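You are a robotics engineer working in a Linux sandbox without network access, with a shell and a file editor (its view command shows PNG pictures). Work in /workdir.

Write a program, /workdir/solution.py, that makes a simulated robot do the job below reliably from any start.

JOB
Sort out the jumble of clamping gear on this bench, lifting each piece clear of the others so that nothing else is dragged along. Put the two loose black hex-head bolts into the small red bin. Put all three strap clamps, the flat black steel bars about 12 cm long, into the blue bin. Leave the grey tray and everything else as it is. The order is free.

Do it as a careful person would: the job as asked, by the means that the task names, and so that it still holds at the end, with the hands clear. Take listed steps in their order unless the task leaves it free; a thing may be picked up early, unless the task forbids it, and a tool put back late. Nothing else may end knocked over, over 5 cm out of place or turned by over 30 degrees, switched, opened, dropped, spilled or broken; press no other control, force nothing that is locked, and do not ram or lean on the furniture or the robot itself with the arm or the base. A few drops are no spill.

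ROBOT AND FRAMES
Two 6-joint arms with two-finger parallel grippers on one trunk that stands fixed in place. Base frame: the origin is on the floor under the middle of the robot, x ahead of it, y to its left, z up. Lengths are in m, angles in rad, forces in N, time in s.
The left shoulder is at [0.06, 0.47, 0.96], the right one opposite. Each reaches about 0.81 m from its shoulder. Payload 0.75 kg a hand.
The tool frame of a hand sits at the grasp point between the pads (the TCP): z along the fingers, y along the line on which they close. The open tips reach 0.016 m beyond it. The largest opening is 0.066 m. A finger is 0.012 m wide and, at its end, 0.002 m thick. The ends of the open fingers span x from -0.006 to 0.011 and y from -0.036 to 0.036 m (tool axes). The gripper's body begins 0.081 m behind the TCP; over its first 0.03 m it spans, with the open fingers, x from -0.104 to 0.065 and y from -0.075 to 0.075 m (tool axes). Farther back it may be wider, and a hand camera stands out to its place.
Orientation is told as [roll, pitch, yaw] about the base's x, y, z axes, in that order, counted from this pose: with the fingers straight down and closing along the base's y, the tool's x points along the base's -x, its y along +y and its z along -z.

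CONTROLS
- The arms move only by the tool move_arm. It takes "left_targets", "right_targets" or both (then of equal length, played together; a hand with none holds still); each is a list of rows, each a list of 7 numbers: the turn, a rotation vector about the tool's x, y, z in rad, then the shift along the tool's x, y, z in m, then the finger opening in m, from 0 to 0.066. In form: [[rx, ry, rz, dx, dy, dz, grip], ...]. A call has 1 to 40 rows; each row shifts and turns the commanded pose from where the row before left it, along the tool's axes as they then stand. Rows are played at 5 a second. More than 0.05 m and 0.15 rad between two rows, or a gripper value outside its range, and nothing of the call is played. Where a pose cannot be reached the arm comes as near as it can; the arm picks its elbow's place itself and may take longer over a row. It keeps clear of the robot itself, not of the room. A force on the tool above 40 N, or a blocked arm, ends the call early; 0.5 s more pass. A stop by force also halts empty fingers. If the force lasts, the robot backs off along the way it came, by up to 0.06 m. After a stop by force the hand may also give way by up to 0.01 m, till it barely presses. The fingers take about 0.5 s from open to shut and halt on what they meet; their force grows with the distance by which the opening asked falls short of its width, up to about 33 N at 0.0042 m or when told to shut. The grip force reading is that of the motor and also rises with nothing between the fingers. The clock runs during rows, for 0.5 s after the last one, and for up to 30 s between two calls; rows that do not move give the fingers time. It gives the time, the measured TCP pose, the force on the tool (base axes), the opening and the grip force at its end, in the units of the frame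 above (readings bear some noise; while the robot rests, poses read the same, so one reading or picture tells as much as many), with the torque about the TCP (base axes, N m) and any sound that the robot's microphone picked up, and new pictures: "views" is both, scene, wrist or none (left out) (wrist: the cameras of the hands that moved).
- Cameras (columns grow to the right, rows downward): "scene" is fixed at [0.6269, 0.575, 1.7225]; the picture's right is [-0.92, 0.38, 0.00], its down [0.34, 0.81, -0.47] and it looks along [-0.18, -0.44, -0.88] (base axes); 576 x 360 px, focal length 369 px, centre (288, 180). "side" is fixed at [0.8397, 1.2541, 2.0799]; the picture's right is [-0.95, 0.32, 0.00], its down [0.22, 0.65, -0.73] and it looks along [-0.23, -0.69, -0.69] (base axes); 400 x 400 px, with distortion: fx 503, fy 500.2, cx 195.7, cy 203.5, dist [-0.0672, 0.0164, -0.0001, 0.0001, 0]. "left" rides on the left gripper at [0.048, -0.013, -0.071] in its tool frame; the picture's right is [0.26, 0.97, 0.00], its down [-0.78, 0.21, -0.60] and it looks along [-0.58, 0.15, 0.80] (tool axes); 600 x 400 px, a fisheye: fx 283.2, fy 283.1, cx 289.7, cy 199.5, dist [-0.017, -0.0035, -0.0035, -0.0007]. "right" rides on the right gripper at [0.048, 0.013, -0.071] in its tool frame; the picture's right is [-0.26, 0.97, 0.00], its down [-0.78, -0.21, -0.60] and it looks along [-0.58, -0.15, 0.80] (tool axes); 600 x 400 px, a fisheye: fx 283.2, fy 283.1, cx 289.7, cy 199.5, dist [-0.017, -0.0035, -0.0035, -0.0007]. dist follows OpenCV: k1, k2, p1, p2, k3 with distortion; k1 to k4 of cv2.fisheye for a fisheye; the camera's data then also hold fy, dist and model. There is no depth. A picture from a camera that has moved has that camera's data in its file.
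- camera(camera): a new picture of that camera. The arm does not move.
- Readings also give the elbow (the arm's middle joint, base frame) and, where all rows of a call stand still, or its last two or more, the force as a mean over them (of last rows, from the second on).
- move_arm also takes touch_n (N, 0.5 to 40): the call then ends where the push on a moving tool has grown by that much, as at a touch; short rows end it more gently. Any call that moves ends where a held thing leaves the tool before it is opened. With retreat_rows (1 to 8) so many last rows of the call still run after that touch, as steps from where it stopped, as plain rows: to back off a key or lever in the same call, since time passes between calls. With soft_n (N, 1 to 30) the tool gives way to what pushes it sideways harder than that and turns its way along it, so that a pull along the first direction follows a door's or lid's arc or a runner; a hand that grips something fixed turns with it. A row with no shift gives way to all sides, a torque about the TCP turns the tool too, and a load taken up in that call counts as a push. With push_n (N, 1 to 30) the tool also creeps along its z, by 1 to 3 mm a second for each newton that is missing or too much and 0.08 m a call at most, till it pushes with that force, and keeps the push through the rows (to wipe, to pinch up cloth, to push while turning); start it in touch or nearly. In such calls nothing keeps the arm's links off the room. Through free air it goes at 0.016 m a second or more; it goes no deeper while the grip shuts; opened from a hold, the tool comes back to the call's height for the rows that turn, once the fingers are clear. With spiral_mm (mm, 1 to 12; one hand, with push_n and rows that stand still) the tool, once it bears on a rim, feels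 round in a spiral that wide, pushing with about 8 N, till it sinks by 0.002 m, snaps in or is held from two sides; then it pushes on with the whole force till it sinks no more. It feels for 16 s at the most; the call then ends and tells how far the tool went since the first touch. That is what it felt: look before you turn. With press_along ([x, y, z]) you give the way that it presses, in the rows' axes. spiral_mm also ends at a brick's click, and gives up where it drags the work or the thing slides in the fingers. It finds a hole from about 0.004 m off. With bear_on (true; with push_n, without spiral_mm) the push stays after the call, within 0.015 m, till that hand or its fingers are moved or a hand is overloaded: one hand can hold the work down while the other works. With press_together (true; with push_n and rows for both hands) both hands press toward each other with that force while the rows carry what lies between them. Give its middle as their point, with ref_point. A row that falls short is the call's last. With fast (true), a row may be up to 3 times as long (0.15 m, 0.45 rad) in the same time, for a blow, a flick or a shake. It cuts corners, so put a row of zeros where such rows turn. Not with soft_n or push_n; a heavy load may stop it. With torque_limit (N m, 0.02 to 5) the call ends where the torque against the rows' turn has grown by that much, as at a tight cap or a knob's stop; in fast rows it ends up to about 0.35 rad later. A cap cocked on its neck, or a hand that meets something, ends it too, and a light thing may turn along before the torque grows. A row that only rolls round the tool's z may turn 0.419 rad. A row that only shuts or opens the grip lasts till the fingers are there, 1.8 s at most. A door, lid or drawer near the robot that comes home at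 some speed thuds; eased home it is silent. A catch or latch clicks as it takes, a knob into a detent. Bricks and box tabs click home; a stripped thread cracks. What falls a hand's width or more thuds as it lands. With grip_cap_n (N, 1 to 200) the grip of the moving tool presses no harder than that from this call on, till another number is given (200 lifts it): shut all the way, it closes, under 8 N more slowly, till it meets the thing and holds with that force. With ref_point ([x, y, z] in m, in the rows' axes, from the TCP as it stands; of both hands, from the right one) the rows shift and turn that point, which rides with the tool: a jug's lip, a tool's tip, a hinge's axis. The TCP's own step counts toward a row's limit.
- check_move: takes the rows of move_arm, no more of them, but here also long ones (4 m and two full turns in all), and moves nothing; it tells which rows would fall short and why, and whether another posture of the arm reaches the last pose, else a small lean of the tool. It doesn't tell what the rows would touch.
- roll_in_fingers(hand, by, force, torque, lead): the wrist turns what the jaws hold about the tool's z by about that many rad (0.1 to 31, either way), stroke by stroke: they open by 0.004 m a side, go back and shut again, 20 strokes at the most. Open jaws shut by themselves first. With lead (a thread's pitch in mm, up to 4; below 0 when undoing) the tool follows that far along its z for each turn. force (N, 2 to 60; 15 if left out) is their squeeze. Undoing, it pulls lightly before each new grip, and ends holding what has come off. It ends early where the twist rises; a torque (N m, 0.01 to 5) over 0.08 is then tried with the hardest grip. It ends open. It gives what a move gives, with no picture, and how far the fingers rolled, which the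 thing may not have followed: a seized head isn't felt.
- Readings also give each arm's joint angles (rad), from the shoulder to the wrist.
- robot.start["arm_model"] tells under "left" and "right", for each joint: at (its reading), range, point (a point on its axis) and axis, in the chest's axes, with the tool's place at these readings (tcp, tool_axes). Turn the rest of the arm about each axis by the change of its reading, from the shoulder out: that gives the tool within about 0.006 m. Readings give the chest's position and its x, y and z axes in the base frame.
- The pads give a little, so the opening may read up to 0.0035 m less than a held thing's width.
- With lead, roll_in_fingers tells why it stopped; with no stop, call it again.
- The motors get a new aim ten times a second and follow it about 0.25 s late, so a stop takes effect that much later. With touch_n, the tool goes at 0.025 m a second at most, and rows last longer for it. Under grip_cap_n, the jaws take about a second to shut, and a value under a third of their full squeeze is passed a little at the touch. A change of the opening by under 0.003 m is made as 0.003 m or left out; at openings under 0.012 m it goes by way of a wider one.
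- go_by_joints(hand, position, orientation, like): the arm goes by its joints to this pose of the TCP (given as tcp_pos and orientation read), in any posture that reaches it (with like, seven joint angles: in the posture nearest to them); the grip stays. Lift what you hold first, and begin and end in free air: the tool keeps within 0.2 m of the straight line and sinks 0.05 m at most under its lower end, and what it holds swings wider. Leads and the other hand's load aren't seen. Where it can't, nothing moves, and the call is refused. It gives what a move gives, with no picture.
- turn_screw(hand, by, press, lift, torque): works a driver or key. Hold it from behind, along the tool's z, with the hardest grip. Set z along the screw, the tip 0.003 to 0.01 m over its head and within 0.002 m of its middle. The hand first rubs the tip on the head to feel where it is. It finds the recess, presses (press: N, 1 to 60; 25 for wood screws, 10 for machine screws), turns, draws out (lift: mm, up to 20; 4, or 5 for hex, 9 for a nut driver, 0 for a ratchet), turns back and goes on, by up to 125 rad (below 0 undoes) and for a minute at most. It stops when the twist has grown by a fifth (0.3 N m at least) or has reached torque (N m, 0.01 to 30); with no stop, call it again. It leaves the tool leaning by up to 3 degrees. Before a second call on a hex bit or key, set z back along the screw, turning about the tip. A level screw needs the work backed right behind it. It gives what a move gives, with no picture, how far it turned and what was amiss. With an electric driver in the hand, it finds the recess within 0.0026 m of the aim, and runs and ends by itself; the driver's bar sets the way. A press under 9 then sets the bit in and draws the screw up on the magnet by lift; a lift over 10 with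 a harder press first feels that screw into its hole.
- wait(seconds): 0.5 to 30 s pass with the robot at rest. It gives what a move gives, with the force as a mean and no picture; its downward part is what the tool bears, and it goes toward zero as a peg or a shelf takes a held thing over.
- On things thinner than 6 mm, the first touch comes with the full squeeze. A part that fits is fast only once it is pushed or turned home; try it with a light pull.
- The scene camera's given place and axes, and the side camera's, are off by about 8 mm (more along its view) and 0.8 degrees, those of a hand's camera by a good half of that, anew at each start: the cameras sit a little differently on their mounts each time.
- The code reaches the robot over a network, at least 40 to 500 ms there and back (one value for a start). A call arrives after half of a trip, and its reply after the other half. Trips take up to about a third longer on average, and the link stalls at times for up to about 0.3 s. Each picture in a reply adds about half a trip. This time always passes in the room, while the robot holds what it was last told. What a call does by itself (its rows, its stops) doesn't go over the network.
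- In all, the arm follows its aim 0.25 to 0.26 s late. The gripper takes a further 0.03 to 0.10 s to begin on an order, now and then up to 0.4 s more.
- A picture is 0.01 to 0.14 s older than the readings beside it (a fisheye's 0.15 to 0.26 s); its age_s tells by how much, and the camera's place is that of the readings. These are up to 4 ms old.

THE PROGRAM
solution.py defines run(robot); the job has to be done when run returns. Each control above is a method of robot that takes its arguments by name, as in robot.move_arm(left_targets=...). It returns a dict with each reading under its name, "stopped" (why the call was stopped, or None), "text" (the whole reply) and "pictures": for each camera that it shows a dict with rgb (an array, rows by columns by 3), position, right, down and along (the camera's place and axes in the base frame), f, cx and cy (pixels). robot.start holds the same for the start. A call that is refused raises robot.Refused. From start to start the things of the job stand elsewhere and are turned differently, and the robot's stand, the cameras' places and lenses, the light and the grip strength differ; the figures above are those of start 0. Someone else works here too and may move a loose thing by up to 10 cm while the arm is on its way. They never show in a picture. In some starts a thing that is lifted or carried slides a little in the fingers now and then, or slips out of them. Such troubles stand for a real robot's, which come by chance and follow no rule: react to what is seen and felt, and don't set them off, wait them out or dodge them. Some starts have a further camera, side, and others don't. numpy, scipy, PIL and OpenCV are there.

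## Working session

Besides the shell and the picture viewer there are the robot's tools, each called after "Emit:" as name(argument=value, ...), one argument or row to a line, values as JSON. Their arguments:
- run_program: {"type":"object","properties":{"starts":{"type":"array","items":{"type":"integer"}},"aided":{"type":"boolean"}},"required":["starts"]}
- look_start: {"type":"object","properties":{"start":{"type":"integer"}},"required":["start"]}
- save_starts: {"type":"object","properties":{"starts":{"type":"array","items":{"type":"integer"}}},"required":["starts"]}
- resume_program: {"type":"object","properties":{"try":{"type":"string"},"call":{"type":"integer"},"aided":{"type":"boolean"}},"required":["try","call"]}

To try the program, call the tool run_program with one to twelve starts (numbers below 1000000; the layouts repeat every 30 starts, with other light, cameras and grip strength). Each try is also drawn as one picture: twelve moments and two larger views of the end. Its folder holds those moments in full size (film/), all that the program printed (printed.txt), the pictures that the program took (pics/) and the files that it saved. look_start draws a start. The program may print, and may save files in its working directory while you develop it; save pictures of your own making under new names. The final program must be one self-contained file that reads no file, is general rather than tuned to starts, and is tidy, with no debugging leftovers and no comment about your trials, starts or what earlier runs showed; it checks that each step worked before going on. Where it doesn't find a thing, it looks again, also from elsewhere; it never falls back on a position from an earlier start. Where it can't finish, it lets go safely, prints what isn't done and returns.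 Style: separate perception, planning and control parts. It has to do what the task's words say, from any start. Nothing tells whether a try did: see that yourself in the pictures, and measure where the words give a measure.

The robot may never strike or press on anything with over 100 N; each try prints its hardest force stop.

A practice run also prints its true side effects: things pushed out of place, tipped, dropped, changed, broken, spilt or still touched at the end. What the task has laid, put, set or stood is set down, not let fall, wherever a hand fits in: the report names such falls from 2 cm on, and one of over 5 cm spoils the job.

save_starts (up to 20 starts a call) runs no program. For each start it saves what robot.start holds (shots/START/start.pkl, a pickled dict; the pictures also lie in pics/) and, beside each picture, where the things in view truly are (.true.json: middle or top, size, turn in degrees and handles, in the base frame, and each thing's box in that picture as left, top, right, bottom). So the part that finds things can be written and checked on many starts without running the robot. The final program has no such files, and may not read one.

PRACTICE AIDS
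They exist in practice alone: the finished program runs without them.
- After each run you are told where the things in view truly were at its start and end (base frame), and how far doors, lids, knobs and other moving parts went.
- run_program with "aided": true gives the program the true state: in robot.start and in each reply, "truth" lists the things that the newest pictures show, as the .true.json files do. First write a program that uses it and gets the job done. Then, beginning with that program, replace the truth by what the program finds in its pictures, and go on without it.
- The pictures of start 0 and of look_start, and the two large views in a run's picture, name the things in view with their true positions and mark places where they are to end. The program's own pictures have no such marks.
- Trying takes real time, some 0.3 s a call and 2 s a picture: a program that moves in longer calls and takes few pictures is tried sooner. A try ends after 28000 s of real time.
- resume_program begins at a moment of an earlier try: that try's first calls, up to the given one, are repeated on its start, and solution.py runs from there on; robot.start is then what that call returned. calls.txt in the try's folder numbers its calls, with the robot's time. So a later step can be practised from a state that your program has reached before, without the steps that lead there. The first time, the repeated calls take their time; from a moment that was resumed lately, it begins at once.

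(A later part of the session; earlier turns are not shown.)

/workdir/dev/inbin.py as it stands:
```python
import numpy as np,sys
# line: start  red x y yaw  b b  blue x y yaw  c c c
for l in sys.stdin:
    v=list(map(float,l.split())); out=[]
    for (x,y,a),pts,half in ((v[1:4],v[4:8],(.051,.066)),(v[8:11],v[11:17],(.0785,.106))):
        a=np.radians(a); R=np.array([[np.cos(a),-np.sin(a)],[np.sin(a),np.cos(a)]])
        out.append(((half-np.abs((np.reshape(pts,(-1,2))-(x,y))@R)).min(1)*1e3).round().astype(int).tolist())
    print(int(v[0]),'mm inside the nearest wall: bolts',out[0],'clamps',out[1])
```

Emit:
run_program(
  starts=[281,282,283,284,285,286],
)

```text
start 281: the program ran to its end; ended at 365 s after 136 calls; force stops 0; side effects: none; picture: runs/062_start281/film.png
truly, at the start (base frame, m): long hex bolt middle [0.375, -0.085, 0.791], turned -120.0 degrees; reject bin middle [0.391, -0.307, 0.806], turned 173.0 degrees; long hex bolt middle [0.438, -0.08, 0.791], turned -70.0 degrees; strap clamp middle [0.424, 0.097, 0.799], turned 180.0 degrees; parts bin middle [0.55, 0.361, 0.812], turned 165.0 degrees; strap clamp middle [0.375, 0.024, 0.799], turned -90.0 degrees; strap clamp middle [0.438, 0.024, 0.799], turned -90.0 degrees; first bench front tapping arm elbow middle [0.509, -0.105, 1.24], turned to -0.0 degrees (shut -64.0, open 236.0); report tray middle [0.405, -0.01, 0.793], turned -90.0 degrees; first bench front tapping arm gas spring rod middle [0.454, -0.016, 1.283], turned to -0.0 degrees (shut -80.0, open 80.0); first bench front tapping arm lower bar middle [0.293, 0.0, 1.335], turned to -0.0 degrees (shut 9.0, open -56.0); empty tap holder middle [0.395, 0.39, 0.813], turned 180.0 degrees; first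 bench front tapping arm housing middle [0.657, 0.145, 1.095], turned to 0.0 degrees (shut -110.0, open 110.0); first bench front tapping arm gas spring middle [0.363, 0.029, 1.385], slid to -0.0 (shut -0.12, open 0.12); shop rag middle [0.617, -0.209, 0.789], its own corners [[0.656, -0.14, 0.787], [0.57, -0.193, 0.777], [0.645, -0.281, 0.777], [0.561, -0.198, 0.777]], 40% lying open; empty tap holder middle [-0.01, 0.149, 1.273], turned 180.0 degrees
truly, at the end (base frame, m): long hex bolt middle [0.388, -0.323, 0.792], turned -176.0 degrees; reject bin middle [0.391, -0.307, 0.806], turned 173.0 degrees; long hex bolt middle [0.395, -0.276, 0.79], turned -4.0 degrees; strap clamp middle [0.526, 0.397, 0.799], turned -105.0 degrees; parts bin middle [0.55, 0.361, 0.812], turned 165.0 degrees; strap clamp middle [0.584, 0.381, 0.799], turned -94.0 degrees; strap clamp middle [0.536, 0.299, 0.799], turned -175.0 degrees; empty tap holder middle [0.395, 0.39, 0.813], turned 180.0 degrees; setting block middle [0.625, -0.34, 0.802], turned -132.0 degrees; first bench rear tapping arm housing middle [0.62, -0.57, 1.095], turned to 0.0 degrees (shut -110.0, open 110.0); shop rag middle [0.617, -0.209, 0.789], its own corners [[0.656, -0.14, 0.787], [0.57, -0.193, 0.777], [0.645, -0.281, 0.777], [0.561, -0.198, 0.777]], 40% lying open; first bench rear tapping arm power switch middle [0.717, -0.45, 1.19], turned to 0.0 degrees (shut 0.0, open 90.0); first bench front tapping arm housing middle [0.657, 0.145, 1.095], turned to 0.0 degrees (shut -110.0, open 110.0); adjustable wrench middle [0.737, -0.177, 0.784], turned -140.0 degrees; first bench right drawer middle [0.45, -0.216, 0.602], slid to 0.0 (shut 0.0, open 0.38); first bench left drawer middle [0.45, 0.216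, 0.602], slid to 0.0 (shut 0.0, open 0.38)
truly, parts that move: first bench front tapping arm elbow turns from -64 (shut) to 236 (open) degrees: -0 at the start, -0 to -0 on the way, -0 at the end; first bench front tapping arm gas spring rod turns from -80 (shut) to 80 (open) degrees: -0 at the start, -0 to -0 on the way, -0 at the end; first bench front tapping arm lower bar turns from 9 (shut) to -56 (open) degrees: -0 at the start, -0 to -0 on the way, -0 at the end; first bench front tapping arm housing turns from -110 (shut) to 110 (open) degrees: 0 at the start, 0 to 0 on the way, 0 at the end; first bench front tapping arm gas spring slides from -120 (shut) to 120 (open) mm: -0 at the start, -0 to -0 on the way, -0 at the end; first bench rear tapping arm housing turns from -110 (shut) to 110 (open) degrees: 0 at the start, 0 to 0 on the way, 0 at the end; first bench rear tapping arm power switch turns from 0 (shut) to 90 (open) degrees: 0 at the start, 0 to 0 on the way, 0 at the end; first bench left drawer slides from 0 (shut) to 380 (open) mm: 0 at the start, 0 to 0 on the way, 0 at the end

start 282: the program ran to its end; ended at 360 s after 138 calls; force stops 0; side effects: none; picture: runs/062_start282/film.png
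truly, at the start (base frame, m): long hex bolt middle [0.375, -0.085, 0.791], turned -120.0 degrees; reject bin middle [0.369, -0.279, 0.806], turned 152.0 degrees; long hex bolt middle [0.438, -0.08, 0.791], turned -70.0 degrees; strap clamp middle [0.424, 0.097, 0.799], turned 180.0 degrees; parts bin middle [0.566, 0.303, 0.812], turned -157.0 degrees; strap clamp middle [0.375, 0.024, 0.799], turned -90.0 degrees; strap clamp middle [0.438, 0.024, 0.799], turned -90.0 degrees; first bench front tapping arm elbow middle [0.509, -0.105, 1.24], turned to -0.0 degrees (shut -64.0, open 236.0); first bench front tapping arm gas spring rod middle [0.454, -0.016, 1.283], turned to -0.0 degrees (shut -80.0, open 80.0); first bench front tapping arm lower bar middle [0.293, 0.0, 1.335], turned to -0.0 degrees (shut 9.0, open -56.0); report tray middle [0.405, -0.01, 0.793], turned -90.0 degrees; first bench front tapping arm gas spring middle [0.363, 0.029, 1.385], slid to -0.0 (shut -0.12, open 0.12); empty tap holder middle [-0.01, 0.149, 1.273], turned 180.0 degrees; first bench front tapping arm chuck middle [-0.01, 0.149, 1.31], turned to -0.0 degrees (shut 0.0, open 360.0); first bench front tapping arm housing middle [0.657, 0.145, 1.095], turned to 0.0 degrees (shut -110.0, open 110.0); empty tap holder middle [0.395, 0.39, 0.813], turned 180.0 degrees
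truly, at the end (base frame, m): long hex bolt middle [0.358, -0.293, 0.791], turned 164.0 degrees; reject bin middle [0.369, -0.279, 0.806], turned 152.0 degrees; long hex bolt middle [0.383, -0.249, 0.791], turned 145.0 degrees; strap clamp middle [0.529, 0.356, 0.799], turned 5.0 degrees; parts bin middle [0.565, 0.302, 0.812], turned -157.0 degrees; strap clamp middle [0.542, 0.261, 0.799], turned -58.0 degrees; strap clamp middle [0.608, 0.288, 0.799], turned -55.0 degrees; empty tap holder middle [0.395, 0.39, 0.813], turned 180.0 degrees; setting block middle [0.625, -0.34, 0.802], turned -132.0 degrees; first bench rear tapping arm housing middle [0.62, -0.57, 1.095], turned to 0.0 degrees (shut -110.0, open 110.0); shop rag middle [0.617, -0.209, 0.789], its own corners [[0.656, -0.14, 0.787], [0.57, -0.193, 0.777], [0.645, -0.281, 0.777], [0.561, -0.198, 0.777]], 40% lying open; first bench front tapping arm housing middle [0.657, 0.145, 1.095], turned to 0.0 degrees (shut -110.0, open 110.0); first bench rear tapping arm power switch middle [0.717, -0.45, 1.19], turned to 0.0 degrees (shut 0.0, open 90.0); adjustable wrench middle [0.737, -0.177, 0.784], turned -140.0 degrees; first bench front tapping arm power switch middle [0.733, 0.28, 1.19], turned to 0.0 degrees (shut 0.0, open 90.0); report tray middle [0.405, -0.013, 0.793], turned -90.0 degrees
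truly, parts that move: first bench front tapping arm elbow turns from -64 (shut) to 236 (open) degrees: -0 at the start, -0 to -0 on the way, -0 at the end; first bench front tapping arm gas spring rod turns from -80 (shut) to 80 (open) degrees: -0 at the start, -0 to -0 on the way, -0 at the end; first bench front tapping arm lower bar turns from 9 (shut) to -56 (open) degrees: -0 at the start, -0 to -0 on the way, -0 at the end; first bench front tapping arm gas spring slides from -120 (shut) to 120 (open) mm: -0 at the start, -0 to -0 on the way, -0 at the end; first bench front tapping arm chuck turns from 0 (shut) to 360 (open) degrees: -0 at the start, -0 to -0 on the way, -0 at the end; first bench front tapping arm housing turns from -110 (shut) to 110 (open) degrees: 0 at the start, 0 to 0 on the way, 0 at the end; first bench rear tapping arm housing turns from -110 (shut) to 110 (open) degrees: 0 at the start, 0 to 0 on the way, 0 at the end; first bench rear tapping arm power switch turns from 0 (shut) to 90 (open) degrees: 0 at the start, 0 to 0 on the way, 0 at the end

start 283: the program ran to its end; ended at 333 s after 130 calls; force stops 0; side effects: none; picture: runs/062_start283/film.png
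truly, at the start (base frame, m): long hex bolt middle [0.375, -0.085, 0.791], turned -120.0 degrees; reject bin middle [0.441, -0.372, 0.806], turned -88.0 degrees; long hex bolt middle [0.438, -0.08, 0.791], turned -70.0 degrees; strap clamp middle [0.424, 0.097, 0.799], turned 180.0 degrees; parts bin middle [0.602, 0.278, 0.812], turned -53.0 degrees; strap clamp middle [0.375, 0.024, 0.799], turned -90.0 degrees; strap clamp middle [0.438, 0.024, 0.799], turned -90.0 degrees; first bench front tapping arm elbow middle [0.509, -0.105, 1.24], turned to -0.0 degrees (shut -64.0, open 236.0); report tray middle [0.405, -0.01, 0.793], turned -90.0 degrees; first bench front tapping arm gas spring rod middle [0.454, -0.016, 1.283], turned to -0.0 degrees (shut -80.0, open 80.0); first bench front tapping arm lower bar middle [0.293, 0.0, 1.335], turned to -0.0 degrees (shut 9.0, open -56.0); first bench front tapping arm housing middle [0.657, 0.145, 1.095], turned to 0.0 degrees (shut -110.0, open 110.0); empty tap holder middle [0.395, 0.39, 0.813], turned 180.0 degrees; first bench front tapping arm gas spring middle [0.363, 0.029, 1.385], slid to -0.0 (shut -0.12, open 0.12); shop rag middle [0.617, -0.209, 0.789], its own corners [[0.656, -0.14, 0.787], [0.57, -0.193, 0.777], [0.645, -0.281, 0.777], [0.561, -0.198, 0.777]], 40% lying open; shop rag middle [0.617, -0.001, 0.787], its own corners [[0.665, 0.032, 0.777], [0.585, -0.011, 0.777], [0.52, -0.04, 0.777], [0.692, -0.05, 0.777]], 49% lying open
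truly, at the end (base frame, m): long hex bolt middle [0.466, -0.369, 0.792], turned -89.0 degrees; reject bin middle [0.441, -0.372, 0.806], turned -88.0 degrees; long hex bolt middle [0.415, -0.372, 0.792], turned -87.0 degrees; strap clamp middle [0.59, 0.264, 0.799], turned 118.0 degrees; parts bin middle [0.602, 0.278, 0.812], turned -53.0 degrees; strap clamp middle [0.558, 0.238, 0.799], turned -62.0 degrees; strap clamp middle [0.622, 0.29, 0.799], turned -71.0 degrees; empty tap holder middle [0.395, 0.39, 0.813], turned 180.0 degrees; setting block middle [0.625, -0.34, 0.802], turned -132.0 degrees; first bench rear tapping arm housing middle [0.62, -0.57, 1.095], turned to 0.0 degrees (shut -110.0, open 110.0); shop rag middle [0.617, -0.209, 0.789], its own corners [[0.656, -0.14, 0.787], [0.57, -0.193, 0.777], [0.645, -0.281, 0.777], [0.561, -0.198, 0.777]], 40% lying open; first bench rear tapping arm power switch middle [0.717, -0.45, 1.19], turned to 0.0 degrees (shut 0.0, open 90.0); first bench front tapping arm housing middle [0.657, 0.145, 1.095], turned to 0.0 degrees (shut -110.0, open 110.0); adjustable wrench middle [0.737, -0.177, 0.784], turned -140.0 degrees; first bench front tapping arm power switch middle [0.733, 0.28, 1.19], turned to 0.0 degrees (shut 0.0, open 90.0); report tray middle [0.405, -0.01, 0.793], turned -90.0 degrees
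truly, parts that move: first bench front tapping arm elbow turns from -64 (shut) to 236 (open) degrees: -0 at the start, -0 to -0 on the way, -0 at the end; first bench front tapping arm gas spring rod turns from -80 (shut) to 80 (open) degrees: -0 at the start, -0 to -0 on the way, -0 at the end; first bench front tapping arm lower bar turns from 9 (shut) to -56 (open) degrees: -0 at the start, -0 to -0 on the way, -0 at the end; first bench front tapping arm housing turns from -110 (shut) to 110 (open) degrees: 0 at the start, 0 to 0 on the way, 0 at the end; first bench front tapping arm gas spring slides from -120 (shut) to 120 (open) mm: -0 at the start, -0 to -0 on the way, -0 at the end; first bench rear tapping arm housing turns from -110 (shut) to 110 (open) degrees: 0 at the start, 0 to 0 on the way, 0 at the end; first bench rear tapping arm power switch turns from 0 (shut) to 90 (open) degrees: 0 at the start, 0 to 0 on the way, 0 at the end; first bench left drawer slides from 0 (shut) to 380 (open) mm: 0 at the start, 0 to 0 on the way, 0 at the end

start 284: the program ran to its end; ended at 350 s after 134 calls; force stops 0; side effects: none; picture: runs/062_start284/film.png
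truly, at the start (base frame, m): long hex bolt middle [0.375, -0.035, 0.791], turned -120.0 degrees; reject bin middle [0.356, -0.281, 0.806], turned -71.0 degrees; long hex bolt middle [0.438, -0.03, 0.791], turned -70.0 degrees; strap clamp middle [0.424, 0.147, 0.799], turned 180.0 degrees; parts bin middle [0.566, 0.305, 0.812], turned 98.0 degrees; strap clamp middle [0.375, 0.074, 0.799], turned -90.0 degrees; strap clamp middle [0.438, 0.074, 0.799], turned -90.0 degrees; first bench front tapping arm elbow middle [0.509, -0.055, 1.24], turned to -0.0 degrees (shut -64.0, open 236.0); first bench front tapping arm lower bar middle [0.293, 0.05, 1.335], turned to -0.0 degrees (shut 9.0, open -56.0); first bench front tapping arm gas spring rod middle [0.454, 0.034, 1.283], turned to -0.0 degrees (shut -80.0, open 80.0); first bench front tapping arm housing middle [0.657, 0.195, 1.095], turned to 0.0 degrees (shut -110.0, open 110.0); empty tap holder middle [0.395, 0.44, 0.813], turned 180.0 degrees; report tray middle [0.405, 0.04, 0.793], turned -90.0 degrees; first bench front tapping arm gas spring middle [0.363, 0.079, 1.385], slid to -0.0 (shut -0.12, open 0.12); first bench front tapping arm upper bar middle [0.297, 0.049, 1.431], turned to -0.0 degrees (shut -61.0, open 14.0); empty tap holder middle [-0.01, 0.199, 1.273], turned 180.0 degrees
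truly, at the end (base frame, m): long hex bolt middle [0.38, -0.273, 0.792], turned 108.0 degrees; reject bin middle [0.356, -0.281, 0.806], turned -71.0 degrees; long hex bolt middle [0.335, -0.285, 0.792], turned -52.0 degrees; strap clamp middle [0.506, 0.298, 0.799], turned -82.0 degrees; parts bin middle [0.566, 0.305, 0.812], turned 98.0 degrees; strap clamp middle [0.548, 0.3, 0.799], turned -81.0 degrees; strap clamp middle [0.59, 0.302, 0.799], turned -71.0 degrees; empty tap holder middle [0.395, 0.44, 0.813], turned 180.0 degrees; setting block middle [0.625, -0.29, 0.802], turned -132.0 degrees; first bench rear tapping arm housing middle [0.62, -0.52, 1.095], turned to 0.0 degrees (shut -110.0, open 110.0); shop rag middle [0.617, -0.159, 0.789], its own corners [[0.656, -0.09, 0.787], [0.57, -0.143, 0.777], [0.645, -0.231, 0.777], [0.561, -0.148, 0.777]], 40% lying open; first bench front tapping arm housing middle [0.657, 0.195, 1.095], turned to 0.0 degrees (shut -110.0, open 110.0); first bench rear tapping arm power switch middle [0.717, -0.4, 1.19], turned to 0.0 degrees (shut 0.0, open 90.0); first bench front tapping arm power switch middle [0.734, 0.33, 1.19], turned to 0.0 degrees (shut 0.0, open 90.0); adjustable wrench middle [0.737, -0.127, 0.784], turned -140.0 degrees; report tray middle [0.406, 0.04, 0.793], turned -90.0 degrees
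truly, parts that move: first bench front tapping arm elbow turns from -64 (shut) to 236 (open) degrees: -0 at the start, -0 to -0 on the way, -0 at the end; first bench front tapping arm lower bar turns from 9 (shut) to -56 (open) degrees: -0 at the start, -0 to -0 on the way, -0 at the end; first bench front tapping arm gas spring rod turns from -80 (shut) to 80 (open) degrees: -0 at the start, -0 to -0 on the way, -0 at the end; first bench front tapping arm housing turns from -110 (shut) to 110 (open) degrees: 0 at the start, 0 to 0 on the way, 0 at the end; first bench front tapping arm gas spring slides from -120 (shut) to 120 (open) mm: -0 at the start, -0 to -0 on the way, -0 at the end; first bench front tapping arm upper bar turns from -61 (shut) to 14 (open) degrees: -0 at the start, -0 to -0 on the way, -0 at the end; first bench rear tapping arm housing turns from -110 (shut) to 110 (open) degrees: 0 at the start, 0 to 0 on the way, 0 at the end; first bench rear tapping arm power switch turns from 0 (shut) to 90 (open) degrees: 0 at the start, 0 to 0 on the way, 0 at the end

start 285: the program ran to its end; ended at 412 s after 134 calls; force stops 0; side effects: none; picture: runs/062_start285/film.png
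truly, at the start (base frame, m): long hex bolt middle [0.375, -0.035, 0.791], turned -120.0 degrees; reject bin middle [0.349, -0.314, 0.806], turned -33.0 degrees; long hex bolt middle [0.438, -0.03, 0.791], turned -70.0 degrees; strap clamp middle [0.424, 0.147, 0.799], turned 180.0 degrees; parts bin middle [0.633, 0.245, 0.812], turned 118.0 degrees; strap clamp middle [0.375, 0.074, 0.799], turned -90.0 degrees; strap clamp middle [0.438, 0.074, 0.799], turned -90.0 degrees; first bench front tapping arm lower bar middle [0.293, 0.05, 1.335], turned to -0.0 degrees (shut 9.0, open -56.0); first bench front tapping arm gas spring rod middle [0.454, 0.034, 1.283], turned to -0.0 degrees (shut -80.0, open 80.0); first bench front tapping arm elbow middle [0.509, -0.055, 1.24], turned to -0.0 degrees (shut -64.0, open 236.0); first bench front tapping arm gas spring middle [0.363, 0.079, 1.385], slid to -0.0 (shut -0.12, open 0.12); empty tap holder middle [-0.01, 0.199, 1.273], turned 180.0 degrees; first bench front tapping arm upper bar middle [0.297, 0.049, 1.431], turned to -0.0 degrees (shut -61.0, open 14.0); report tray middle [0.405, 0.04, 0.793], turned -90.0 degrees; first bench front tapping arm chuck middle [-0.01, 0.199, 1.31], turned to -0.0 degrees (shut 0.0, open 360.0); first bench front tapping arm housing middle [0.657, 0.195, 1.095], turned to 0.0 degrees (shut -110.0, open 110.0)
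truly, at the end (base frame, m): long hex bolt middle [0.363, -0.291, 0.791], turned -34.0 degrees; reject bin middle [0.349, -0.314, 0.806], turned -33.0 degrees; long hex bolt middle [0.34, -0.334, 0.792], turned -12.0 degrees; strap clamp middle [0.592, 0.208, 0.799], turned 137.0 degrees; parts bin middle [0.632, 0.244, 0.812], turned 118.0 degrees; strap clamp middle [0.65, 0.253, 0.799], turned -42.0 degrees; strap clamp middle [0.618, 0.233, 0.799], turned -42.0 degrees; empty tap holder middle [0.395, 0.44, 0.813], turned 180.0 degrees; setting block middle [0.625, -0.29, 0.802], turned -132.0 degrees; first bench rear tapping arm housing middle [0.62, -0.52, 1.095], turned to 0.0 degrees (shut -110.0, open 110.0); shop rag middle [0.617, -0.159, 0.789], its own corners [[0.656, -0.09, 0.787], [0.57, -0.143, 0.777], [0.645, -0.231, 0.777], [0.561, -0.148, 0.777]], 40% lying open; first bench front tapping arm housing middle [0.657, 0.195, 1.095], turned to 0.0 degrees (shut -110.0, open 110.0); first bench left drawer middle [0.45, 0.266, 0.602], slid to 0.0 (shut 0.0, open 0.38); first bench rear tapping arm power switch middle [0.717, -0.4, 1.19], turned to 0.0 degrees (shut 0.0, open 90.0); first bench front tapping arm power switch middle [0.734, 0.33, 1.19], turned to 0.0 degrees (shut 0.0, open 90.0); adjustable wrench middle [0.737, -0.127, 0.784], turned -140.0 degrees
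truly, parts that move: first bench front tapping arm lower bar turns from 9 (shut) to -56 (open) degrees: -0 at the start, -0 to -0 on the way, -0 at the end; first bench front tapping arm gas spring rod turns from -80 (shut) to 80 (open) degrees: -0 at the start, -0 to -0 on the way, -0 at the end; first bench front tapping arm elbow turns from -64 (shut) to 236 (open) degrees: -0 at the start, -0 to -0 on the way, -0 at the end; first bench front tapping arm gas spring slides from -120 (shut) to 120 (open) mm: -0 at the start, -0 to -0 on the way, -0 at the end; first bench front tapping arm upper bar turns from -61 (shut) to 14 (open) degrees: -0 at the start, -0 to -0 on the way, -0 at the end; first bench front tapping arm chuck turns from 0 (shut) to 360 (open) degrees: -0 at the start, -0 to -0 on the way, -0 at the end; first bench front tapping arm housing turns from -110 (shut) to 110 (open) degrees: 0 at the start, 0 to 0 on the way, 0 at the end; first bench rear tapping arm housing turns from -110 (shut) to 110 (open) degrees: 0 at the start, 0 to 0 on the way, 0 at the end

start 286: the program ran to its end; ended at 393 s after 138 calls; force stops 0; side effects: none; picture: runs/062_start286/film.png
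truly, at the start (base frame, m): long hex bolt middle [0.425, -0.085, 0.791], turned -120.0 degrees; reject bin middle [0.428, -0.376, 0.806], turned 116.0 degrees; long hex bolt middle [0.488, -0.08, 0.791], turned -70.0 degrees; strap clamp middle [0.474, 0.097, 0.799], turned 180.0 degrees; parts bin middle [0.648, 0.325, 0.812], turned 80.0 degrees; strap clamp middle [0.425, 0.024, 0.799], turned -90.0 degrees; strap clamp middle [0.488, 0.024, 0.799], turned -90.0 degrees; first bench front tapping arm lower bar middle [0.343, 0.0, 1.335], turned to -0.0 degrees (shut 9.0, open -56.0); empty tap holder middle [0.04, 0.148, 1.273], turned 180.0 degrees; first bench front tapping arm gas spring rod middle [0.504, -0.016, 1.283], turned to -0.0 degrees (shut -80.0, open 80.0); first bench front tapping arm gas spring middle [0.413, 0.029, 1.385], slid to -0.0 (shut -0.12, open 0.12); first bench front tapping arm elbow middle [0.559, -0.105, 1.24], turned to -0.0 degrees (shut -64.0, open 236.0); report tray middle [0.455, -0.01, 0.793], turned -90.0 degrees; first bench front tapping arm chuck middle [0.04, 0.148, 1.31], turned to -0.0 degrees (shut 0.0, open 360.0); first bench front tapping arm upper bar middle [0.347, -0.001, 1.431], turned to -0.0 degrees (shut -61.0, open 14.0); first bench front tapping arm housing middle [0.707, 0.145, 1.095], turned to 0.0 degrees (shut -110.0, open 110.0)
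truly, at the end (base frame, m): long hex bolt middle [0.452, -0.363, 0.792], turned -71.0 degrees; reject bin middle [0.428, -0.376, 0.806], turned 116.0 degrees; long hex bolt middle [0.414, -0.379, 0.79], turned -69.0 degrees; strap clamp middle [0.678, 0.316, 0.799], turned 100.0 degrees; parts bin middle [0.648, 0.325, 0.812], turned 80.0 degrees; strap clamp middle [0.593, 0.333, 0.799], turned -81.0 degrees; strap clamp middle [0.63, 0.326, 0.799], turned -90.0 degrees; empty tap holder middle [0.445, 0.39, 0.813], turned 180.0 degrees; setting block middle [0.675, -0.34, 0.802], turned -132.0 degrees; first bench rear tapping arm housing middle [0.67, -0.57, 1.095], turned to 0.0 degrees (shut -110.0, open 110.0); shop rag middle [0.667, -0.209, 0.789], its own corners [[0.706, -0.14, 0.787], [0.62, -0.193, 0.777], [0.695, -0.281, 0.777], [0.611, -0.198, 0.777]], 40% lying open; first bench front tapping arm housing middle [0.707, 0.145, 1.095], turned to 0.0 degrees (shut -110.0, open 110.0); first bench right drawer middle [0.5, -0.216, 0.602], slid to 0.0 (shut 0.0, open 0.38); first bench left drawer middle [0.5, 0.216, 0.602], slid to 0.0 (shut 0.0, open 0.38); first bench rear tapping arm power switch middle [0.767, -0.45, 1.19], turned to 0.0 degrees (shut 0.0, open 90.0); adjustable wrench middle [0.787, -0.177, 0.784], turned -140.0 degrees
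truly, parts that move: first bench front tapping arm lower bar turns from 9 (shut) to -56 (open) degrees: -0 at the start, -0 to -0 on the way, -0 at the end; first bench front tapping arm gas spring rod turns from -80 (shut) to 80 (open) degrees: -0 at the start, -0 to -0 on the way, -0 at the end; first bench front tapping arm gas spring slides from -120 (shut) to 120 (open) mm: -0 at the start, -0 to -0 on the way, -0 at the end; first bench front tapping arm elbow turns from -64 (shut) to 236 (open) degrees: -0 at the start, -0 to -0 on the way, -0 at the end; first bench front tapping arm chuck turns from 0 (shut) to 360 (open) degrees: -0 at the start, -0 to -0 on the way, -0 at the end; first bench front tapping arm upper bar turns from -61 (shut) to 14 (open) degrees: -0 at the start, -0 to -0 on the way, -0 at the end; first bench front tapping arm housing turns from -110 (shut) to 110 (open) degrees: 0 at the start, 0 to 0 on the way, 0 at the end; first bench rear tapping arm housing turns from -110 (shut) to 110 (open) degrees: 0 at the start, 0 to 0 on the way, 0 at the end
```

```bash
cd /workdir; md5sum solution.py dev/safe_062.py; python3 dev/inbin.py <<'E'
281 .391 -.307 173 .388 -.323 .395 -.276 .55 .361 165 .526 .397 .584 .381 .536 .299
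282 .369 -.279 152 .358 -.293 .383 -.249 .565 .302 -157 .529 .356 .542 .261 .608 .288
283 .441 -.372 -88 .466 -.369 .415 -.372 .602 .278 -53 .59 .264 .558 .238 .622 .29
284 .356 -.281 -71 .38 -.273 .335 -.285 .566 .305 98 .506 .298 .548 .3 .59 .302
285 .349 -.314 -33 .363 -.291 .34 -.334 .632 .244 118 .592 .208 .65 .253 .618 .233
286 .428 -.376 116 .452 -.363 .414 -.379 .648 .325 80 .678 .316 .593 .333 .63 .326
E
cat runs/062_start28*/printed.txt
```

```text
ca6694a30ef8d3ed3c841daa7ab0562b  solution.py
ca6694a30ef8d3ed3c841daa7ab0562b  dev/safe_062.py
281 mm inside the nearest wall: bolts [50, 35] clamps [46, 51, 42]
282 mm inside the nearest wall: bolts [48, 33] clamps [42, 41, 44]
283 mm inside the nearest wall: bolts [41, 40] clamps [75, 47, 76]
284 mm inside the nearest wall: bolts [41, 45] clamps [46, 76, 72]
285 mm inside the nearest wall: bolts [39, 44] clamps [54, 78, 75]
286 mm inside the nearest wall: bolts [39, 48] clamps [75, 50, 76]
```

Emit:
run_program(
  starts=[305,335,365,287,288,289],
)

```text
start 305: the program ran to its end; ended at 553 s after 146 calls; force stops 0; side effects: none; picture: runs/063_start305/film.png
truly, at the start (base frame, m): long hex bolt middle [0.275, -0.035, 0.791], turned -120.0 degrees; reject bin middle [0.348, -0.196, 0.806], turned 114.0 degrees; long hex bolt middle [0.338, -0.03, 0.791], turned -70.0 degrees; strap clamp middle [0.324, 0.147, 0.799], turned 180.0 degrees; parts bin middle [0.598, 0.275, 0.812], turned -86.0 degrees; strap clamp middle [0.275, 0.074, 0.799], turned -90.0 degrees; strap clamp middle [0.338, 0.074, 0.799], turned -90.0 degrees; first bench front tapping arm housing middle [0.557, 0.195, 1.095], turned to 0.0 degrees (shut -110.0, open 110.0); first bench rear tapping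 arm housing middle [0.52, -0.52, 1.095], turned to 0.0 degrees (shut -110.0, open 110.0); first bench front tapping arm power switch middle [0.633, 0.33, 1.19], turned to 0.0 degrees (shut 0.0, open 90.0); empty tap holder middle [0.295, 0.44, 0.813], turned 180.0 degrees; first bench rear tapping arm power switch middle [0.618, -0.399, 1.19], turned to 0.0 degrees (shut 0.0, open 90.0); shop rag middle [0.517, 0.049, 0.787], its own corners [[0.565, 0.082, 0.777], [0.485, 0.039, 0.777], [0.42, 0.01, 0.777], [0.592, 0.0, 0.777]], 49% lying open; first bench front tapping arm gas spring rod middle [0.354, 0.034, 1.283], turned to -0.0 degrees (shut -80.0, open 80.0); setting block middle [0.525, -0.29, 0.802], turned -132.0 degrees; report tray middle [0.305, 0.04, 0.793], turned -90.0 degrees
truly, at the end (base frame, m): long hex bolt middle [0.328, -0.195, 0.792], turned -75.0 degrees; reject bin middle [0.347, -0.194, 0.806], turned 113.0 degrees; long hex bolt middle [0.369, -0.184, 0.792], turned -65.0 degrees; strap clamp middle [0.548, 0.265, 0.799], turned 114.0 degrees; parts bin middle [0.594, 0.275, 0.812], turned -85.0 degrees; strap clamp middle [0.621, 0.274, 0.799], turned -62.0 degrees; strap clamp middle [0.574, 0.27, 0.799], turned -64.0 degrees; setting block middle [0.525, -0.29, 0.802], turned -132.0 degrees; shop rag middle [0.517, -0.159, 0.789], its own corners [[0.556, -0.09, 0.787], [0.47, -0.142, 0.777], [0.545, -0.23, 0.777], [0.461, -0.147, 0.777]], 40% lying open; empty tap holder middle [0.295, 0.44, 0.813], turned 180.0 degrees; first bench rear tapping arm housing middle [0.52, -0.52, 1.095], turned to 0.0 degrees (shut -110.0, open 110.0); adjustable wrench middle [0.637, -0.127, 0.784], turned -140.0 degrees; first bench rear tapping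 arm power switch middle [0.618, -0.399, 1.19], turned to 0.0 degrees (shut 0.0, open 90.0); first bench front tapping arm power switch middle [0.633, 0.33, 1.19], turned to 0.0 degrees (shut 0.0, open 90.0); first bench front tapping arm housing middle [0.557, 0.195, 1.095], turned to 0.0 degrees (shut -110.0, open 110.0); report tray middle [0.306, 0.038, 0.793], turned -90.0 degrees
truly, parts that move: first bench front tapping arm housing turns from -110 (shut) to 110 (open) degrees: 0 at the start, 0 to 0 on the way, 0 at the end; first bench rear tapping arm housing turns from -110 (shut) to 110 (open) degrees: 0 at the start, 0 to 0 on the way, 0 at the end; first bench front tapping arm power switch turns from 0 (shut) to 90 (open) degrees: 0 at the start, 0 to 0 on the way, 0 at the end; first bench rear tapping arm power switch turns from 0 (shut) to 90 (open) degrees: 0 at the start, 0 to 0 on the way, 0 at the end; first bench front tapping arm gas spring rod turns from -80 (shut) to 80 (open) degrees: -0 at the start, -0 to -0 on the way, -0 at the end; first bench front tapping arm elbow turns from -64 (shut) to 236 (open) degrees: -0 at the start, -0 to -0 on the way, -0 at the end; first bench right drawer slides from 0 (shut) to 380 (open) mm: 0 at the start, 0 to 0 on the way, 0 at the end; first bench front tapping arm lower bar turns from 9 (shut) to -56 (open) degrees: -0 at the start, -0 to -0 on the way, -0 at the end
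Setback: the strap clamp is not where it was seen before

start 335: the program ran to its end; ended at 488 s after 139 calls; force stops 0; side effects: none; picture: runs/063_start335/film.png
truly, at the start (base frame, m): long hex bolt middle [0.275, -0.035, 0.791], turned -120.0 degrees; reject bin middle [0.348, -0.196, 0.806], turned 114.0 degrees; long hex bolt middle [0.338, -0.03, 0.791], turned -70.0 degrees; strap clamp middle [0.324, 0.147, 0.799], turned 180.0 degrees; parts bin middle [0.598, 0.275, 0.812], turned -86.0 degrees; strap clamp middle [0.275, 0.074, 0.799], turned -90.0 degrees; strap clamp middle [0.338, 0.074, 0.799], turned -90.0 degrees; first bench front tapping arm housing middle [0.557, 0.195, 1.095], turned to 0.0 degrees (shut -110.0, open 110.0); first bench rear tapping arm housing middle [0.52, -0.52, 1.095], turned to 0.0 degrees (shut -110.0, open 110.0); first bench front tapping arm gas spring rod middle [0.354, 0.034, 1.283], turned to -0.0 degrees (shut -80.0, open 80.0); report tray middle [0.305, 0.04, 0.793], turned -90.0 degrees; shop rag middle [0.517, 0.049, 0.787], its own corners [[0.565, 0.082, 0.777], [0.485, 0.039, 0.777], [0.42, 0.01, 0.777], [0.592, 0.0, 0.777]], 49% lying open; first bench front tapping arm elbow middle [0.409, -0.055, 1.24], turned to -0.0 degrees (shut -64.0, open 236.0); first bench front tapping arm power switch middle [0.633, 0.33, 1.19], turned to 0.0 degrees (shut 0.0, open 90.0); empty tap holder middle [0.295, 0.44, 0.813], turned 180.0 degrees; first bench rear tapping arm elbow middle [0.332, -0.743, 1.24], turned to -0.0 degrees (shut -73.0, open 227.0)
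truly, at the end (base frame, m): long hex bolt middle [0.371, -0.186, 0.791], turned 130.0 degrees; reject bin middle [0.348, -0.196, 0.806], turned 113.0 degrees; long hex bolt middle [0.339, -0.201, 0.79], turned -82.0 degrees; strap clamp middle [0.615, 0.275, 0.799], turned 115.0 degrees; parts bin middle [0.592, 0.275, 0.812], turned -85.0 degrees; strap clamp middle [0.574, 0.268, 0.799], turned -63.0 degrees; strap clamp middle [0.533, 0.266, 0.799], turned -75.0 degrees; setting block middle [0.525, -0.29, 0.802], turned -132.0 degrees; shop rag middle [0.517, -0.159, 0.789], its own corners [[0.556, -0.09, 0.787], [0.47, -0.142, 0.777], [0.545, -0.23, 0.777], [0.461, -0.147, 0.777]], 40% lying open; empty tap holder middle [0.295, 0.44, 0.813], turned 180.0 degrees; first bench rear tapping arm housing middle [0.52, -0.52, 1.095], turned to 0.0 degrees (shut -110.0, open 110.0); adjustable wrench middle [0.637, -0.127, 0.784], turned -140.0 degrees; first bench rear tapping arm power switch middle [0.618, -0.399, 1.19], turned to 0.0 degrees (shut 0.0, open 90.0); first bench front tapping arm power switch middle [0.633, 0.33, 1.19], turned to 0.0 degrees (shut 0.0, open 90.0); first bench right drawer middle [0.35, -0.166, 0.602], slid to 0.0 (shut 0.0, open 0.38); first bench front tapping arm housing middle [0.557, 0.195, 1.095], turned to 0.0 degrees (shut -110.0, open 110.0)
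truly, parts that move: first bench front tapping arm housing turns from -110 (shut) to 110 (open) degrees: 0 at the start, 0 to 0 on the way, 0 at the end; first bench rear tapping arm housing turns from -110 (shut) to 110 (open) degrees: 0 at the start, 0 to 0 on the way, 0 at the end; first bench front tapping arm gas spring rod turns from -80 (shut) to 80 (open) degrees: -0 at the start, -0 to -0 on the way, -0 at the end; first bench front tapping arm elbow turns from -64 (shut) to 236 (open) degrees: -0 at the start, -0 to -0 on the way, -0 at the end; first bench front tapping arm power switch turns from 0 (shut) to 90 (open) degrees: 0 at the start, 0 to 0 on the way, 0 at the end; first bench rear tapping arm elbow turns from -73 (shut) to 227 (open) degrees: -0 at the start, -0 to -0 on the way, -0 at the end; first bench rear tapping arm power switch turns from 0 (shut) to 90 (open) degrees: 0 at the start, 0 to 0 on the way, 0 at the end; first bench rear tapping arm lower bar turns from 6 (shut) to -60 (open) degrees: -0 at the start, -0 to -0 on the way, -0 at the end

start 365: the program ran to its end; ended at 601 s after 168 calls; force stops 0; side effects: none; picture: runs/063_start365/film.png
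truly, at the start (base frame, m): long hex bolt middle [0.275, -0.035, 0.791], turned -120.0 degrees; reject bin middle [0.348, -0.196, 0.806], turned 114.0 degrees; long hex bolt middle [0.338, -0.03, 0.791], turned -70.0 degrees; strap clamp middle [0.324, 0.147, 0.799], turned 180.0 degrees; parts bin middle [0.598, 0.275, 0.812], turned -86.0 degrees; strap clamp middle [0.275, 0.074, 0.799], turned -90.0 degrees; strap clamp middle [0.338, 0.074, 0.799], turned -90.0 degrees; first bench front tapping arm housing middle [0.557, 0.195, 1.095], turned to 0.0 degrees (shut -110.0, open 110.0); first bench rear tapping arm housing middle [0.52, -0.52, 1.095], turned to 0.0 degrees (shut -110.0, open 110.0); first bench front tapping arm gas spring rod middle [0.354, 0.034, 1.283], turned to -0.0 degrees (shut -80.0, open 80.0); first bench rear tapping arm gas spring rod middle [0.279, -0.655, 1.285], turned to -0.0 degrees (shut -80.0, open 80.0); first bench front tapping arm power switch middle [0.633, 0.33, 1.19], turned to 0.0 degrees (shut 0.0, open 90.0); first bench front tapping arm elbow middle [0.409, -0.055, 1.24], turned to -0.0 degrees (shut -64.0, open 236.0); empty tap holder middle [0.295, 0.44, 0.813], turned 180.0 degrees; report tray middle [0.305, 0.04, 0.793], turned -90.0 degrees; first bench front tapping arm lower bar middle [0.193, 0.05, 1.335], turned to -0.0 degrees (shut 9.0, open -56.0)
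truly, at the end (base frame, m): long hex bolt middle [0.329, -0.198, 0.792], turned 126.0 degrees; reject bin middle [0.347, -0.194, 0.806], turned 115.0 degrees; long hex bolt middle [0.373, -0.188, 0.792], turned -48.0 degrees; strap clamp middle [0.62, 0.271, 0.799], turned 115.0 degrees; parts bin middle [0.594, 0.275, 0.812], turned -85.0 degrees; strap clamp middle [0.579, 0.269, 0.799], turned -75.0 degrees; strap clamp middle [0.535, 0.261, 0.799], turned 98.0 degrees; setting block middle [0.525, -0.29, 0.802], turned -132.0 degrees; shop rag middle [0.517, -0.159, 0.789], its own corners [[0.556, -0.09, 0.787], [0.47, -0.142, 0.777], [0.545, -0.23, 0.777], [0.461, -0.147, 0.777]], 40% lying open; empty tap holder middle [0.295, 0.44, 0.813], turned 180.0 degrees; first bench rear tapping arm housing middle [0.52, -0.52, 1.095], turned to 0.0 degrees (shut -110.0, open 110.0); adjustable wrench middle [0.637, -0.127, 0.784], turned -140.0 degrees; first bench rear tapping arm power switch middle [0.618, -0.399, 1.19], turned to 0.0 degrees (shut 0.0, open 90.0); first bench front tapping arm power switch middle [0.633, 0.33, 1.19], turned to 0.0 degrees (shut 0.0, open 90.0); first bench front tapping arm housing middle [0.557, 0.195, 1.095], turned to 0.0 degrees (shut -110.0, open 110.0); first bench front tapping arm elbow middle [0.409, -0.055, 1.24], turned to -0.0 degrees (shut -64.0, open 236.0)
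truly, parts that move: first bench front tapping arm housing turns from -110 (shut) to 110 (open) degrees: 0 at the start, 0 to 0 on the way, 0 at the end; first bench rear tapping arm housing turns from -110 (shut) to 110 (open) degrees: 0 at the start, 0 to 0 on the way, 0 at the end; first bench front tapping arm gas spring rod turns from -80 (shut) to 80 (open) degrees: -0 at the start, -0 to -0 on the way, -0 at the end; first bench rear tapping arm gas spring rod turns from -80 (shut) to 80 (open) degrees: -0 at the start, -0 to -0 on the way, -0 at the end; first bench front tapping arm power switch turns from 0 (shut) to 90 (open) degrees: 0 at the start, 0 to 0 on the way, 0 at the end; first bench front tapping arm elbow turns from -64 (shut) to 236 (open) degrees: -0 at the start, -0 to -0 on the way, -0 at the end; first bench front tapping arm lower bar turns from 9 (shut) to -56 (open) degrees: -0 at the start, -0 to -0 on the way, -0 at the end; first bench rear tapping arm power switch turns from 0 (shut) to 90 (open) degrees: 0 at the start, 0 to 0 on the way, 0 at the end
Setback: there is no way into the blue bin
Setback: there is no way into the blue bin
Setback: there is no way into the blue bin
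Setback: there is no way into the blue bin
Setback: there is no way into the blue bin
Setback: there is no way into the blue bin

start 287: the program ran to its end; ended at 456 s after 139 calls; force stops 0; side effects: none; picture: runs/063_start287/film.png
truly, at the start (base frame, m): long hex bolt middle [0.375, -0.085, 0.791], turned -120.0 degrees; reject bin middle [0.423, -0.387, 0.806], turned -99.0 degrees; long hex bolt middle [0.438, -0.08, 0.791], turned -70.0 degrees; strap clamp middle [0.424, 0.097, 0.799], turned 180.0 degrees; parts bin middle [0.69, 0.198, 0.812], turned 47.0 degrees; strap clamp middle [0.375, 0.024, 0.799], turned -90.0 degrees; strap clamp middle [0.438, 0.024, 0.799], turned -90.0 degrees; first bench front tapping arm lower bar middle [0.293, 0.0, 1.335], turned to -0.0 degrees (shut 9.0, open -56.0); first bench front tapping arm gas spring rod middle [0.454, -0.016, 1.283], turned to -0.0 degrees (shut -80.0, open 80.0); first bench front tapping arm elbow middle [0.509, -0.105, 1.24], turned to -0.0 degrees (shut -64.0, open 236.0); report tray middle [0.405, -0.01, 0.793], turned -90.0 degrees; empty tap holder middle [0.395, 0.39, 0.813], turned 180.0 degrees; first bench front tapping arm housing middle [0.657, 0.145, 1.095], turned to 0.0 degrees (shut -110.0, open 110.0); first bench front tapping arm gas spring middle [0.363, 0.029, 1.385], slid to -0.0 (shut -0.12, open 0.12); first bench front tapping arm upper bar middle [0.297, -0.001, 1.431], turned to -0.0 degrees (shut -61.0, open 14.0); empty tap holder middle [-0.01, 0.149, 1.273], turned -180.0 degrees
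truly, at the end (base frame, m): long hex bolt middle [0.399, -0.381, 0.792], turned -107.0 degrees; reject bin middle [0.423, -0.387, 0.806], turned -99.0 degrees; long hex bolt middle [0.444, -0.386, 0.792], turned -106.0 degrees; strap clamp middle [0.704, 0.243, 0.799], turned 148.0 degrees; parts bin middle [0.688, 0.198, 0.812], turned 47.0 degrees; strap clamp middle [0.667, 0.217, 0.799], turned -30.0 degrees; strap clamp middle [0.654, 0.182, 0.799], turned -42.0 degrees; empty tap holder middle [0.395, 0.39, 0.813], turned 180.0 degrees; setting block middle [0.625, -0.34, 0.802], turned -132.0 degrees; first bench rear tapping arm housing middle [0.62, -0.57, 1.095], turned to 0.0 degrees (shut -110.0, open 110.0); shop rag middle [0.617, -0.209, 0.789], its own corners [[0.656, -0.14, 0.787], [0.57, -0.192, 0.777], [0.645, -0.28, 0.777], [0.561, -0.197, 0.777]], 40% lying open; first bench rear tapping arm power switch middle [0.718, -0.449, 1.19], turned to 0.0 degrees (shut 0.0, open 90.0); first bench front tapping arm housing middle [0.657, 0.145, 1.095], turned to 0.0 degrees (shut -110.0, open 110.0); adjustable wrench middle [0.737, -0.177, 0.784], turned -140.0 degrees; first bench front tapping arm power switch middle [0.733, 0.28, 1.19], turned to 0.0 degrees (shut 0.0, open 90.0); report tray middle [0.405, -0.01, 0.793], turned -90.0 degrees
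truly, parts that move: first bench front tapping arm lower bar turns from 9 (shut) to -56 (open) degrees: -0 at the start, -0 to -0 on the way, -0 at the end; first bench front tapping arm gas spring rod turns from -80 (shut) to 80 (open) degrees: -0 at the start, -0 to -0 on the way, -0 at the end; first bench front tapping arm elbow turns from -64 (shut) to 236 (open) degrees: -0 at the start, -0 to -0 on the way, -0 at the end; first bench front tapping arm housing turns from -110 (shut) to 110 (open) degrees: 0 at the start, 0 to 0 on the way, 0 at the end; first bench front tapping arm gas spring slides from -120 (shut) to 120 (open) mm: -0 at the start, -0 to -0 on the way, -0 at the end; first bench front tapping arm upper bar turns from -61 (shut) to 14 (open) degrees: -0 at the start, -0 to -0 on the way, -0 at the end; first bench rear tapping arm housing turns from -110 (shut) to 110 (open) degrees: 0 at the start, 0 to 0 on the way, 0 at the end; first bench rear tapping arm power switch turns from 0 (shut) to 90 (open) degrees: 0 at the start, 0 to 0 on the way, 0 at the end

start 288: the program ran to its end; ended at 339 s after 140 calls; force stops 0; side effects: none; picture: runs/063_start288/film.png
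truly, at the start (base frame, m): long hex bolt middle [0.475, -0.135, 0.791], turned -120.0 degrees; reject bin middle [0.506, -0.372, 0.806], turned 137.0 degrees; long hex bolt middle [0.538, -0.13, 0.791], turned -70.0 degrees; strap clamp middle [0.524, 0.047, 0.799], turned 180.0 degrees; parts bin middle [0.704, 0.229, 0.812], turned 138.0 degrees; strap clamp middle [0.475, -0.026, 0.799], turned -90.0 degrees; strap clamp middle [0.538, -0.026, 0.799], turned -90.0 degrees; first bench front tapping arm lower bar middle [0.393, -0.05, 1.335], turned to -0.0 degrees (shut 9.0, open -56.0); empty tap holder middle [0.09, 0.098, 1.273], turned 180.0 degrees; report tray middle [0.505, -0.06, 0.793], turned -90.0 degrees; first bench front tapping arm gas spring rod middle [0.554, -0.066, 1.283], turned to -0.0 degrees (shut -80.0, open 80.0); empty tap holder middle [0.495, 0.34, 0.813], turned 180.0 degrees; first bench front tapping arm chuck middle [0.09, 0.098, 1.31], turned to -0.0 degrees (shut 0.0, open 360.0); first bench front tapping arm gas spring middle [0.463, -0.021, 1.385], slid to -0.0 (shut -0.12, open 0.12); first bench front tapping arm elbow middle [0.609, -0.155, 1.24], turned to -0.0 degrees (shut -64.0, open 236.0); first bench front tapping arm upper bar middle [0.396, -0.051, 1.431], turned to -0.0 degrees (shut -61.0, open 14.0)
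truly, at the end (base frame, m): long hex bolt middle [0.525, -0.355, 0.792], turned -45.0 degrees; reject bin middle [0.504, -0.376, 0.806], turned 137.0 degrees; long hex bolt middle [0.495, -0.386, 0.79], turned -62.0 degrees; strap clamp middle [0.72, 0.243, 0.799], turned 138.0 degrees; parts bin middle [0.704, 0.228, 0.812], turned 138.0 degrees; strap clamp middle [0.667, 0.176, 0.799], turned -57.0 degrees; strap clamp middle [0.696, 0.21, 0.799], turned -41.0 degrees; empty tap holder middle [0.495, 0.34, 0.813], turned 180.0 degrees; setting block middle [0.725, -0.39, 0.802], turned -132.0 degrees; shop rag middle [0.717, -0.259, 0.789], its own corners [[0.756, -0.19, 0.787], [0.67, -0.243, 0.777], [0.745, -0.331, 0.777], [0.661, -0.248, 0.777]], 40% lying open; first bench rear tapping arm housing middle [0.72, -0.62, 1.095], turned to 0.0 degrees (shut -110.0, open 110.0); first bench right drawer middle [0.55, -0.266, 0.602], slid to 0.0 (shut 0.0, open 0.38); report tray middle [0.505, -0.056, 0.793], turned -91.0 degrees; first bench front tapping arm elbow middle [0.609, -0.155, 1.24], turned to -0.0 degrees (shut -64.0, open 236.0); first bench left drawer middle [0.55, 0.166, 0.602], slid to 0.0 (shut 0.0, open 0.38); adjustable wrench middle [0.837, -0.227, 0.784], turned -140.0 degrees
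truly, parts that move: first bench front tapping arm lower bar turns from 9 (shut) to -56 (open) degrees: -0 at the start, -0 to -0 on the way, -0 at the end; first bench front tapping arm gas spring rod turns from -80 (shut) to 80 (open) degrees: -0 at the start, -0 to -0 on the way, -0 at the end; first bench front tapping arm chuck turns from 0 (shut) to 360 (open) degrees: -0 at the start, -0 to -0 on the way, -0 at the end; first bench front tapping arm gas spring slides from -120 (shut) to 120 (open) mm: -0 at the start, -0 to -0 on the way, -0 at the end; first bench front tapping arm elbow turns from -64 (shut) to 236 (open) degrees: -0 at the start, -0 to -0 on the way, -0 at the end; first bench front tapping arm upper bar turns from -61 (shut) to 14 (open) degrees: -0 at the start, -0 to -0 on the way, -0 at the end; first bench rear tapping arm housing turns from -110 (shut) to 110 (open) degrees: 0 at the start, 0 to 0 on the way, 0 at the end; first bench right drawer slides from 0 (shut) to 380 (open) mm: 0 at the start, 0 to 0 on the way, 0 at the end

start 289: the program ran to its end; ended at 464 s after 146 calls; force stops 0; side effects: none; picture: runs/063_start289/film.png
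truly, at the start (base frame, m): long hex bolt middle [0.425, -0.085, 0.791], turned -120.0 degrees; reject bin middle [0.39, -0.237, 0.806], turned 170.0 degrees; long hex bolt middle [0.488, -0.08, 0.791], turned -70.0 degrees; strap clamp middle [0.474, 0.097, 0.799], turned 180.0 degrees; parts bin middle [0.681, 0.21, 0.812], turned 166.0 degrees; strap clamp middle [0.425, 0.024, 0.799], turned -90.0 degrees; strap clamp middle [0.488, 0.024, 0.799], turned -90.0 degrees; first bench front tapping arm lower bar middle [0.343, 0.0, 1.335], turned to -0.0 degrees (shut 9.0, open -56.0); first bench front tapping arm gas spring rod middle [0.504, -0.016, 1.283], turned to -0.0 degrees (shut -80.0, open 80.0); first bench front tapping arm gas spring middle [0.413, 0.029, 1.385], slid to -0.0 (shut -0.12, open 0.12); first bench front tapping arm elbow middle [0.559, -0.105, 1.24], turned to -0.0 degrees (shut -64.0, open 236.0); report tray middle [0.455, -0.01, 0.793], turned -90.0 degrees; first bench front tapping arm upper bar middle [0.347, -0.001, 1.431], turned to -0.0 degrees (shut -61.0, open 14.0); empty tap holder middle [0.445, 0.39, 0.813], turned 180.0 degrees; first bench front tapping arm housing middle [0.707, 0.145, 1.095], turned to 0.0 degrees (shut -110.0, open 110.0)
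truly, at the end (base frame, m): long hex bolt middle [0.457, -0.211, 0.792], turned -32.0 degrees; reject bin middle [0.45, -0.237, 0.806], turned 169.0 degrees; long hex bolt middle [0.454, -0.253, 0.79], turned -29.0 degrees; strap clamp middle [0.698, 0.269, 0.799], turned 176.0 degrees; parts bin middle [0.681, 0.21, 0.812], turned 166.0 degrees; strap clamp middle [0.687, 0.224, 0.799], turned -29.0 degrees; strap clamp middle [0.679, 0.187, 0.799], turned -35.0 degrees; empty tap holder middle [0.445, 0.39, 0.813], turned 180.0 degrees; setting block middle [0.675, -0.34, 0.802], turned -132.0 degrees; first bench rear tapping arm housing middle [0.67, -0.57, 1.095], turned to 0.0 degrees (shut -110.0, open 110.0); shop rag middle [0.667, -0.209, 0.789], its own corners [[0.706, -0.14, 0.787], [0.62, -0.193, 0.777], [0.695, -0.281, 0.777], [0.611, -0.198, 0.777]], 40% lying open; first bench right drawer middle [0.5, -0.216, 0.602], slid to 0.0 (shut 0.0, open 0.38); first bench left drawer middle [0.5, 0.216, 0.602], slid to 0.0 (shut 0.0, open 0.38); first bench front tapping arm housing middle [0.707, 0.145, 1.095], turned to 0.0 degrees (shut -110.0, open 110.0); first bench rear tapping arm power switch middle [0.767, -0.45, 1.19], turned to 0.0 degrees (shut 0.0, open 90.0); adjustable wrench middle [0.787, -0.177, 0.784], turned -140.0 degrees
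truly, parts that move: first bench front tapping arm lower bar turns from 9 (shut) to -56 (open) degrees: -0 at the start, -0 to -0 on the way, -0 at the end; first bench front tapping arm gas spring rod turns from -80 (shut) to 80 (open) degrees: -0 at the start, -0 to -0 on the way, -0 at the end; first bench front tapping arm gas spring slides from -120 (shut) to 120 (open) mm: -0 at the start, -0 to -0 on the way, -0 at the end; first bench front tapping arm elbow turns from -64 (shut) to 236 (open) degrees: -0 at the start, -0 to -0 on the way, -0 at the end; first bench front tapping arm upper bar turns from -61 (shut) to 14 (open) degrees: -0 at the start, -0 to -0 on the way, -0 at the end; first bench front tapping arm housing turns from -110 (shut) to 110 (open) degrees: 0 at the start, 0 to 0 on the way, 0 at the end; first bench rear tapping arm housing turns from -110 (shut) to 110 (open) degrees: 0 at the start, 0 to 0 on the way, 0 at the end; first bench right drawer slides from 0 (shut) to 380 (open) mm: 0 at the start, 0 to 0 on the way, 0 at the end
Setback: the strap clamp is not where it was seen before
Setback: the red bin is not where it was seen before
```

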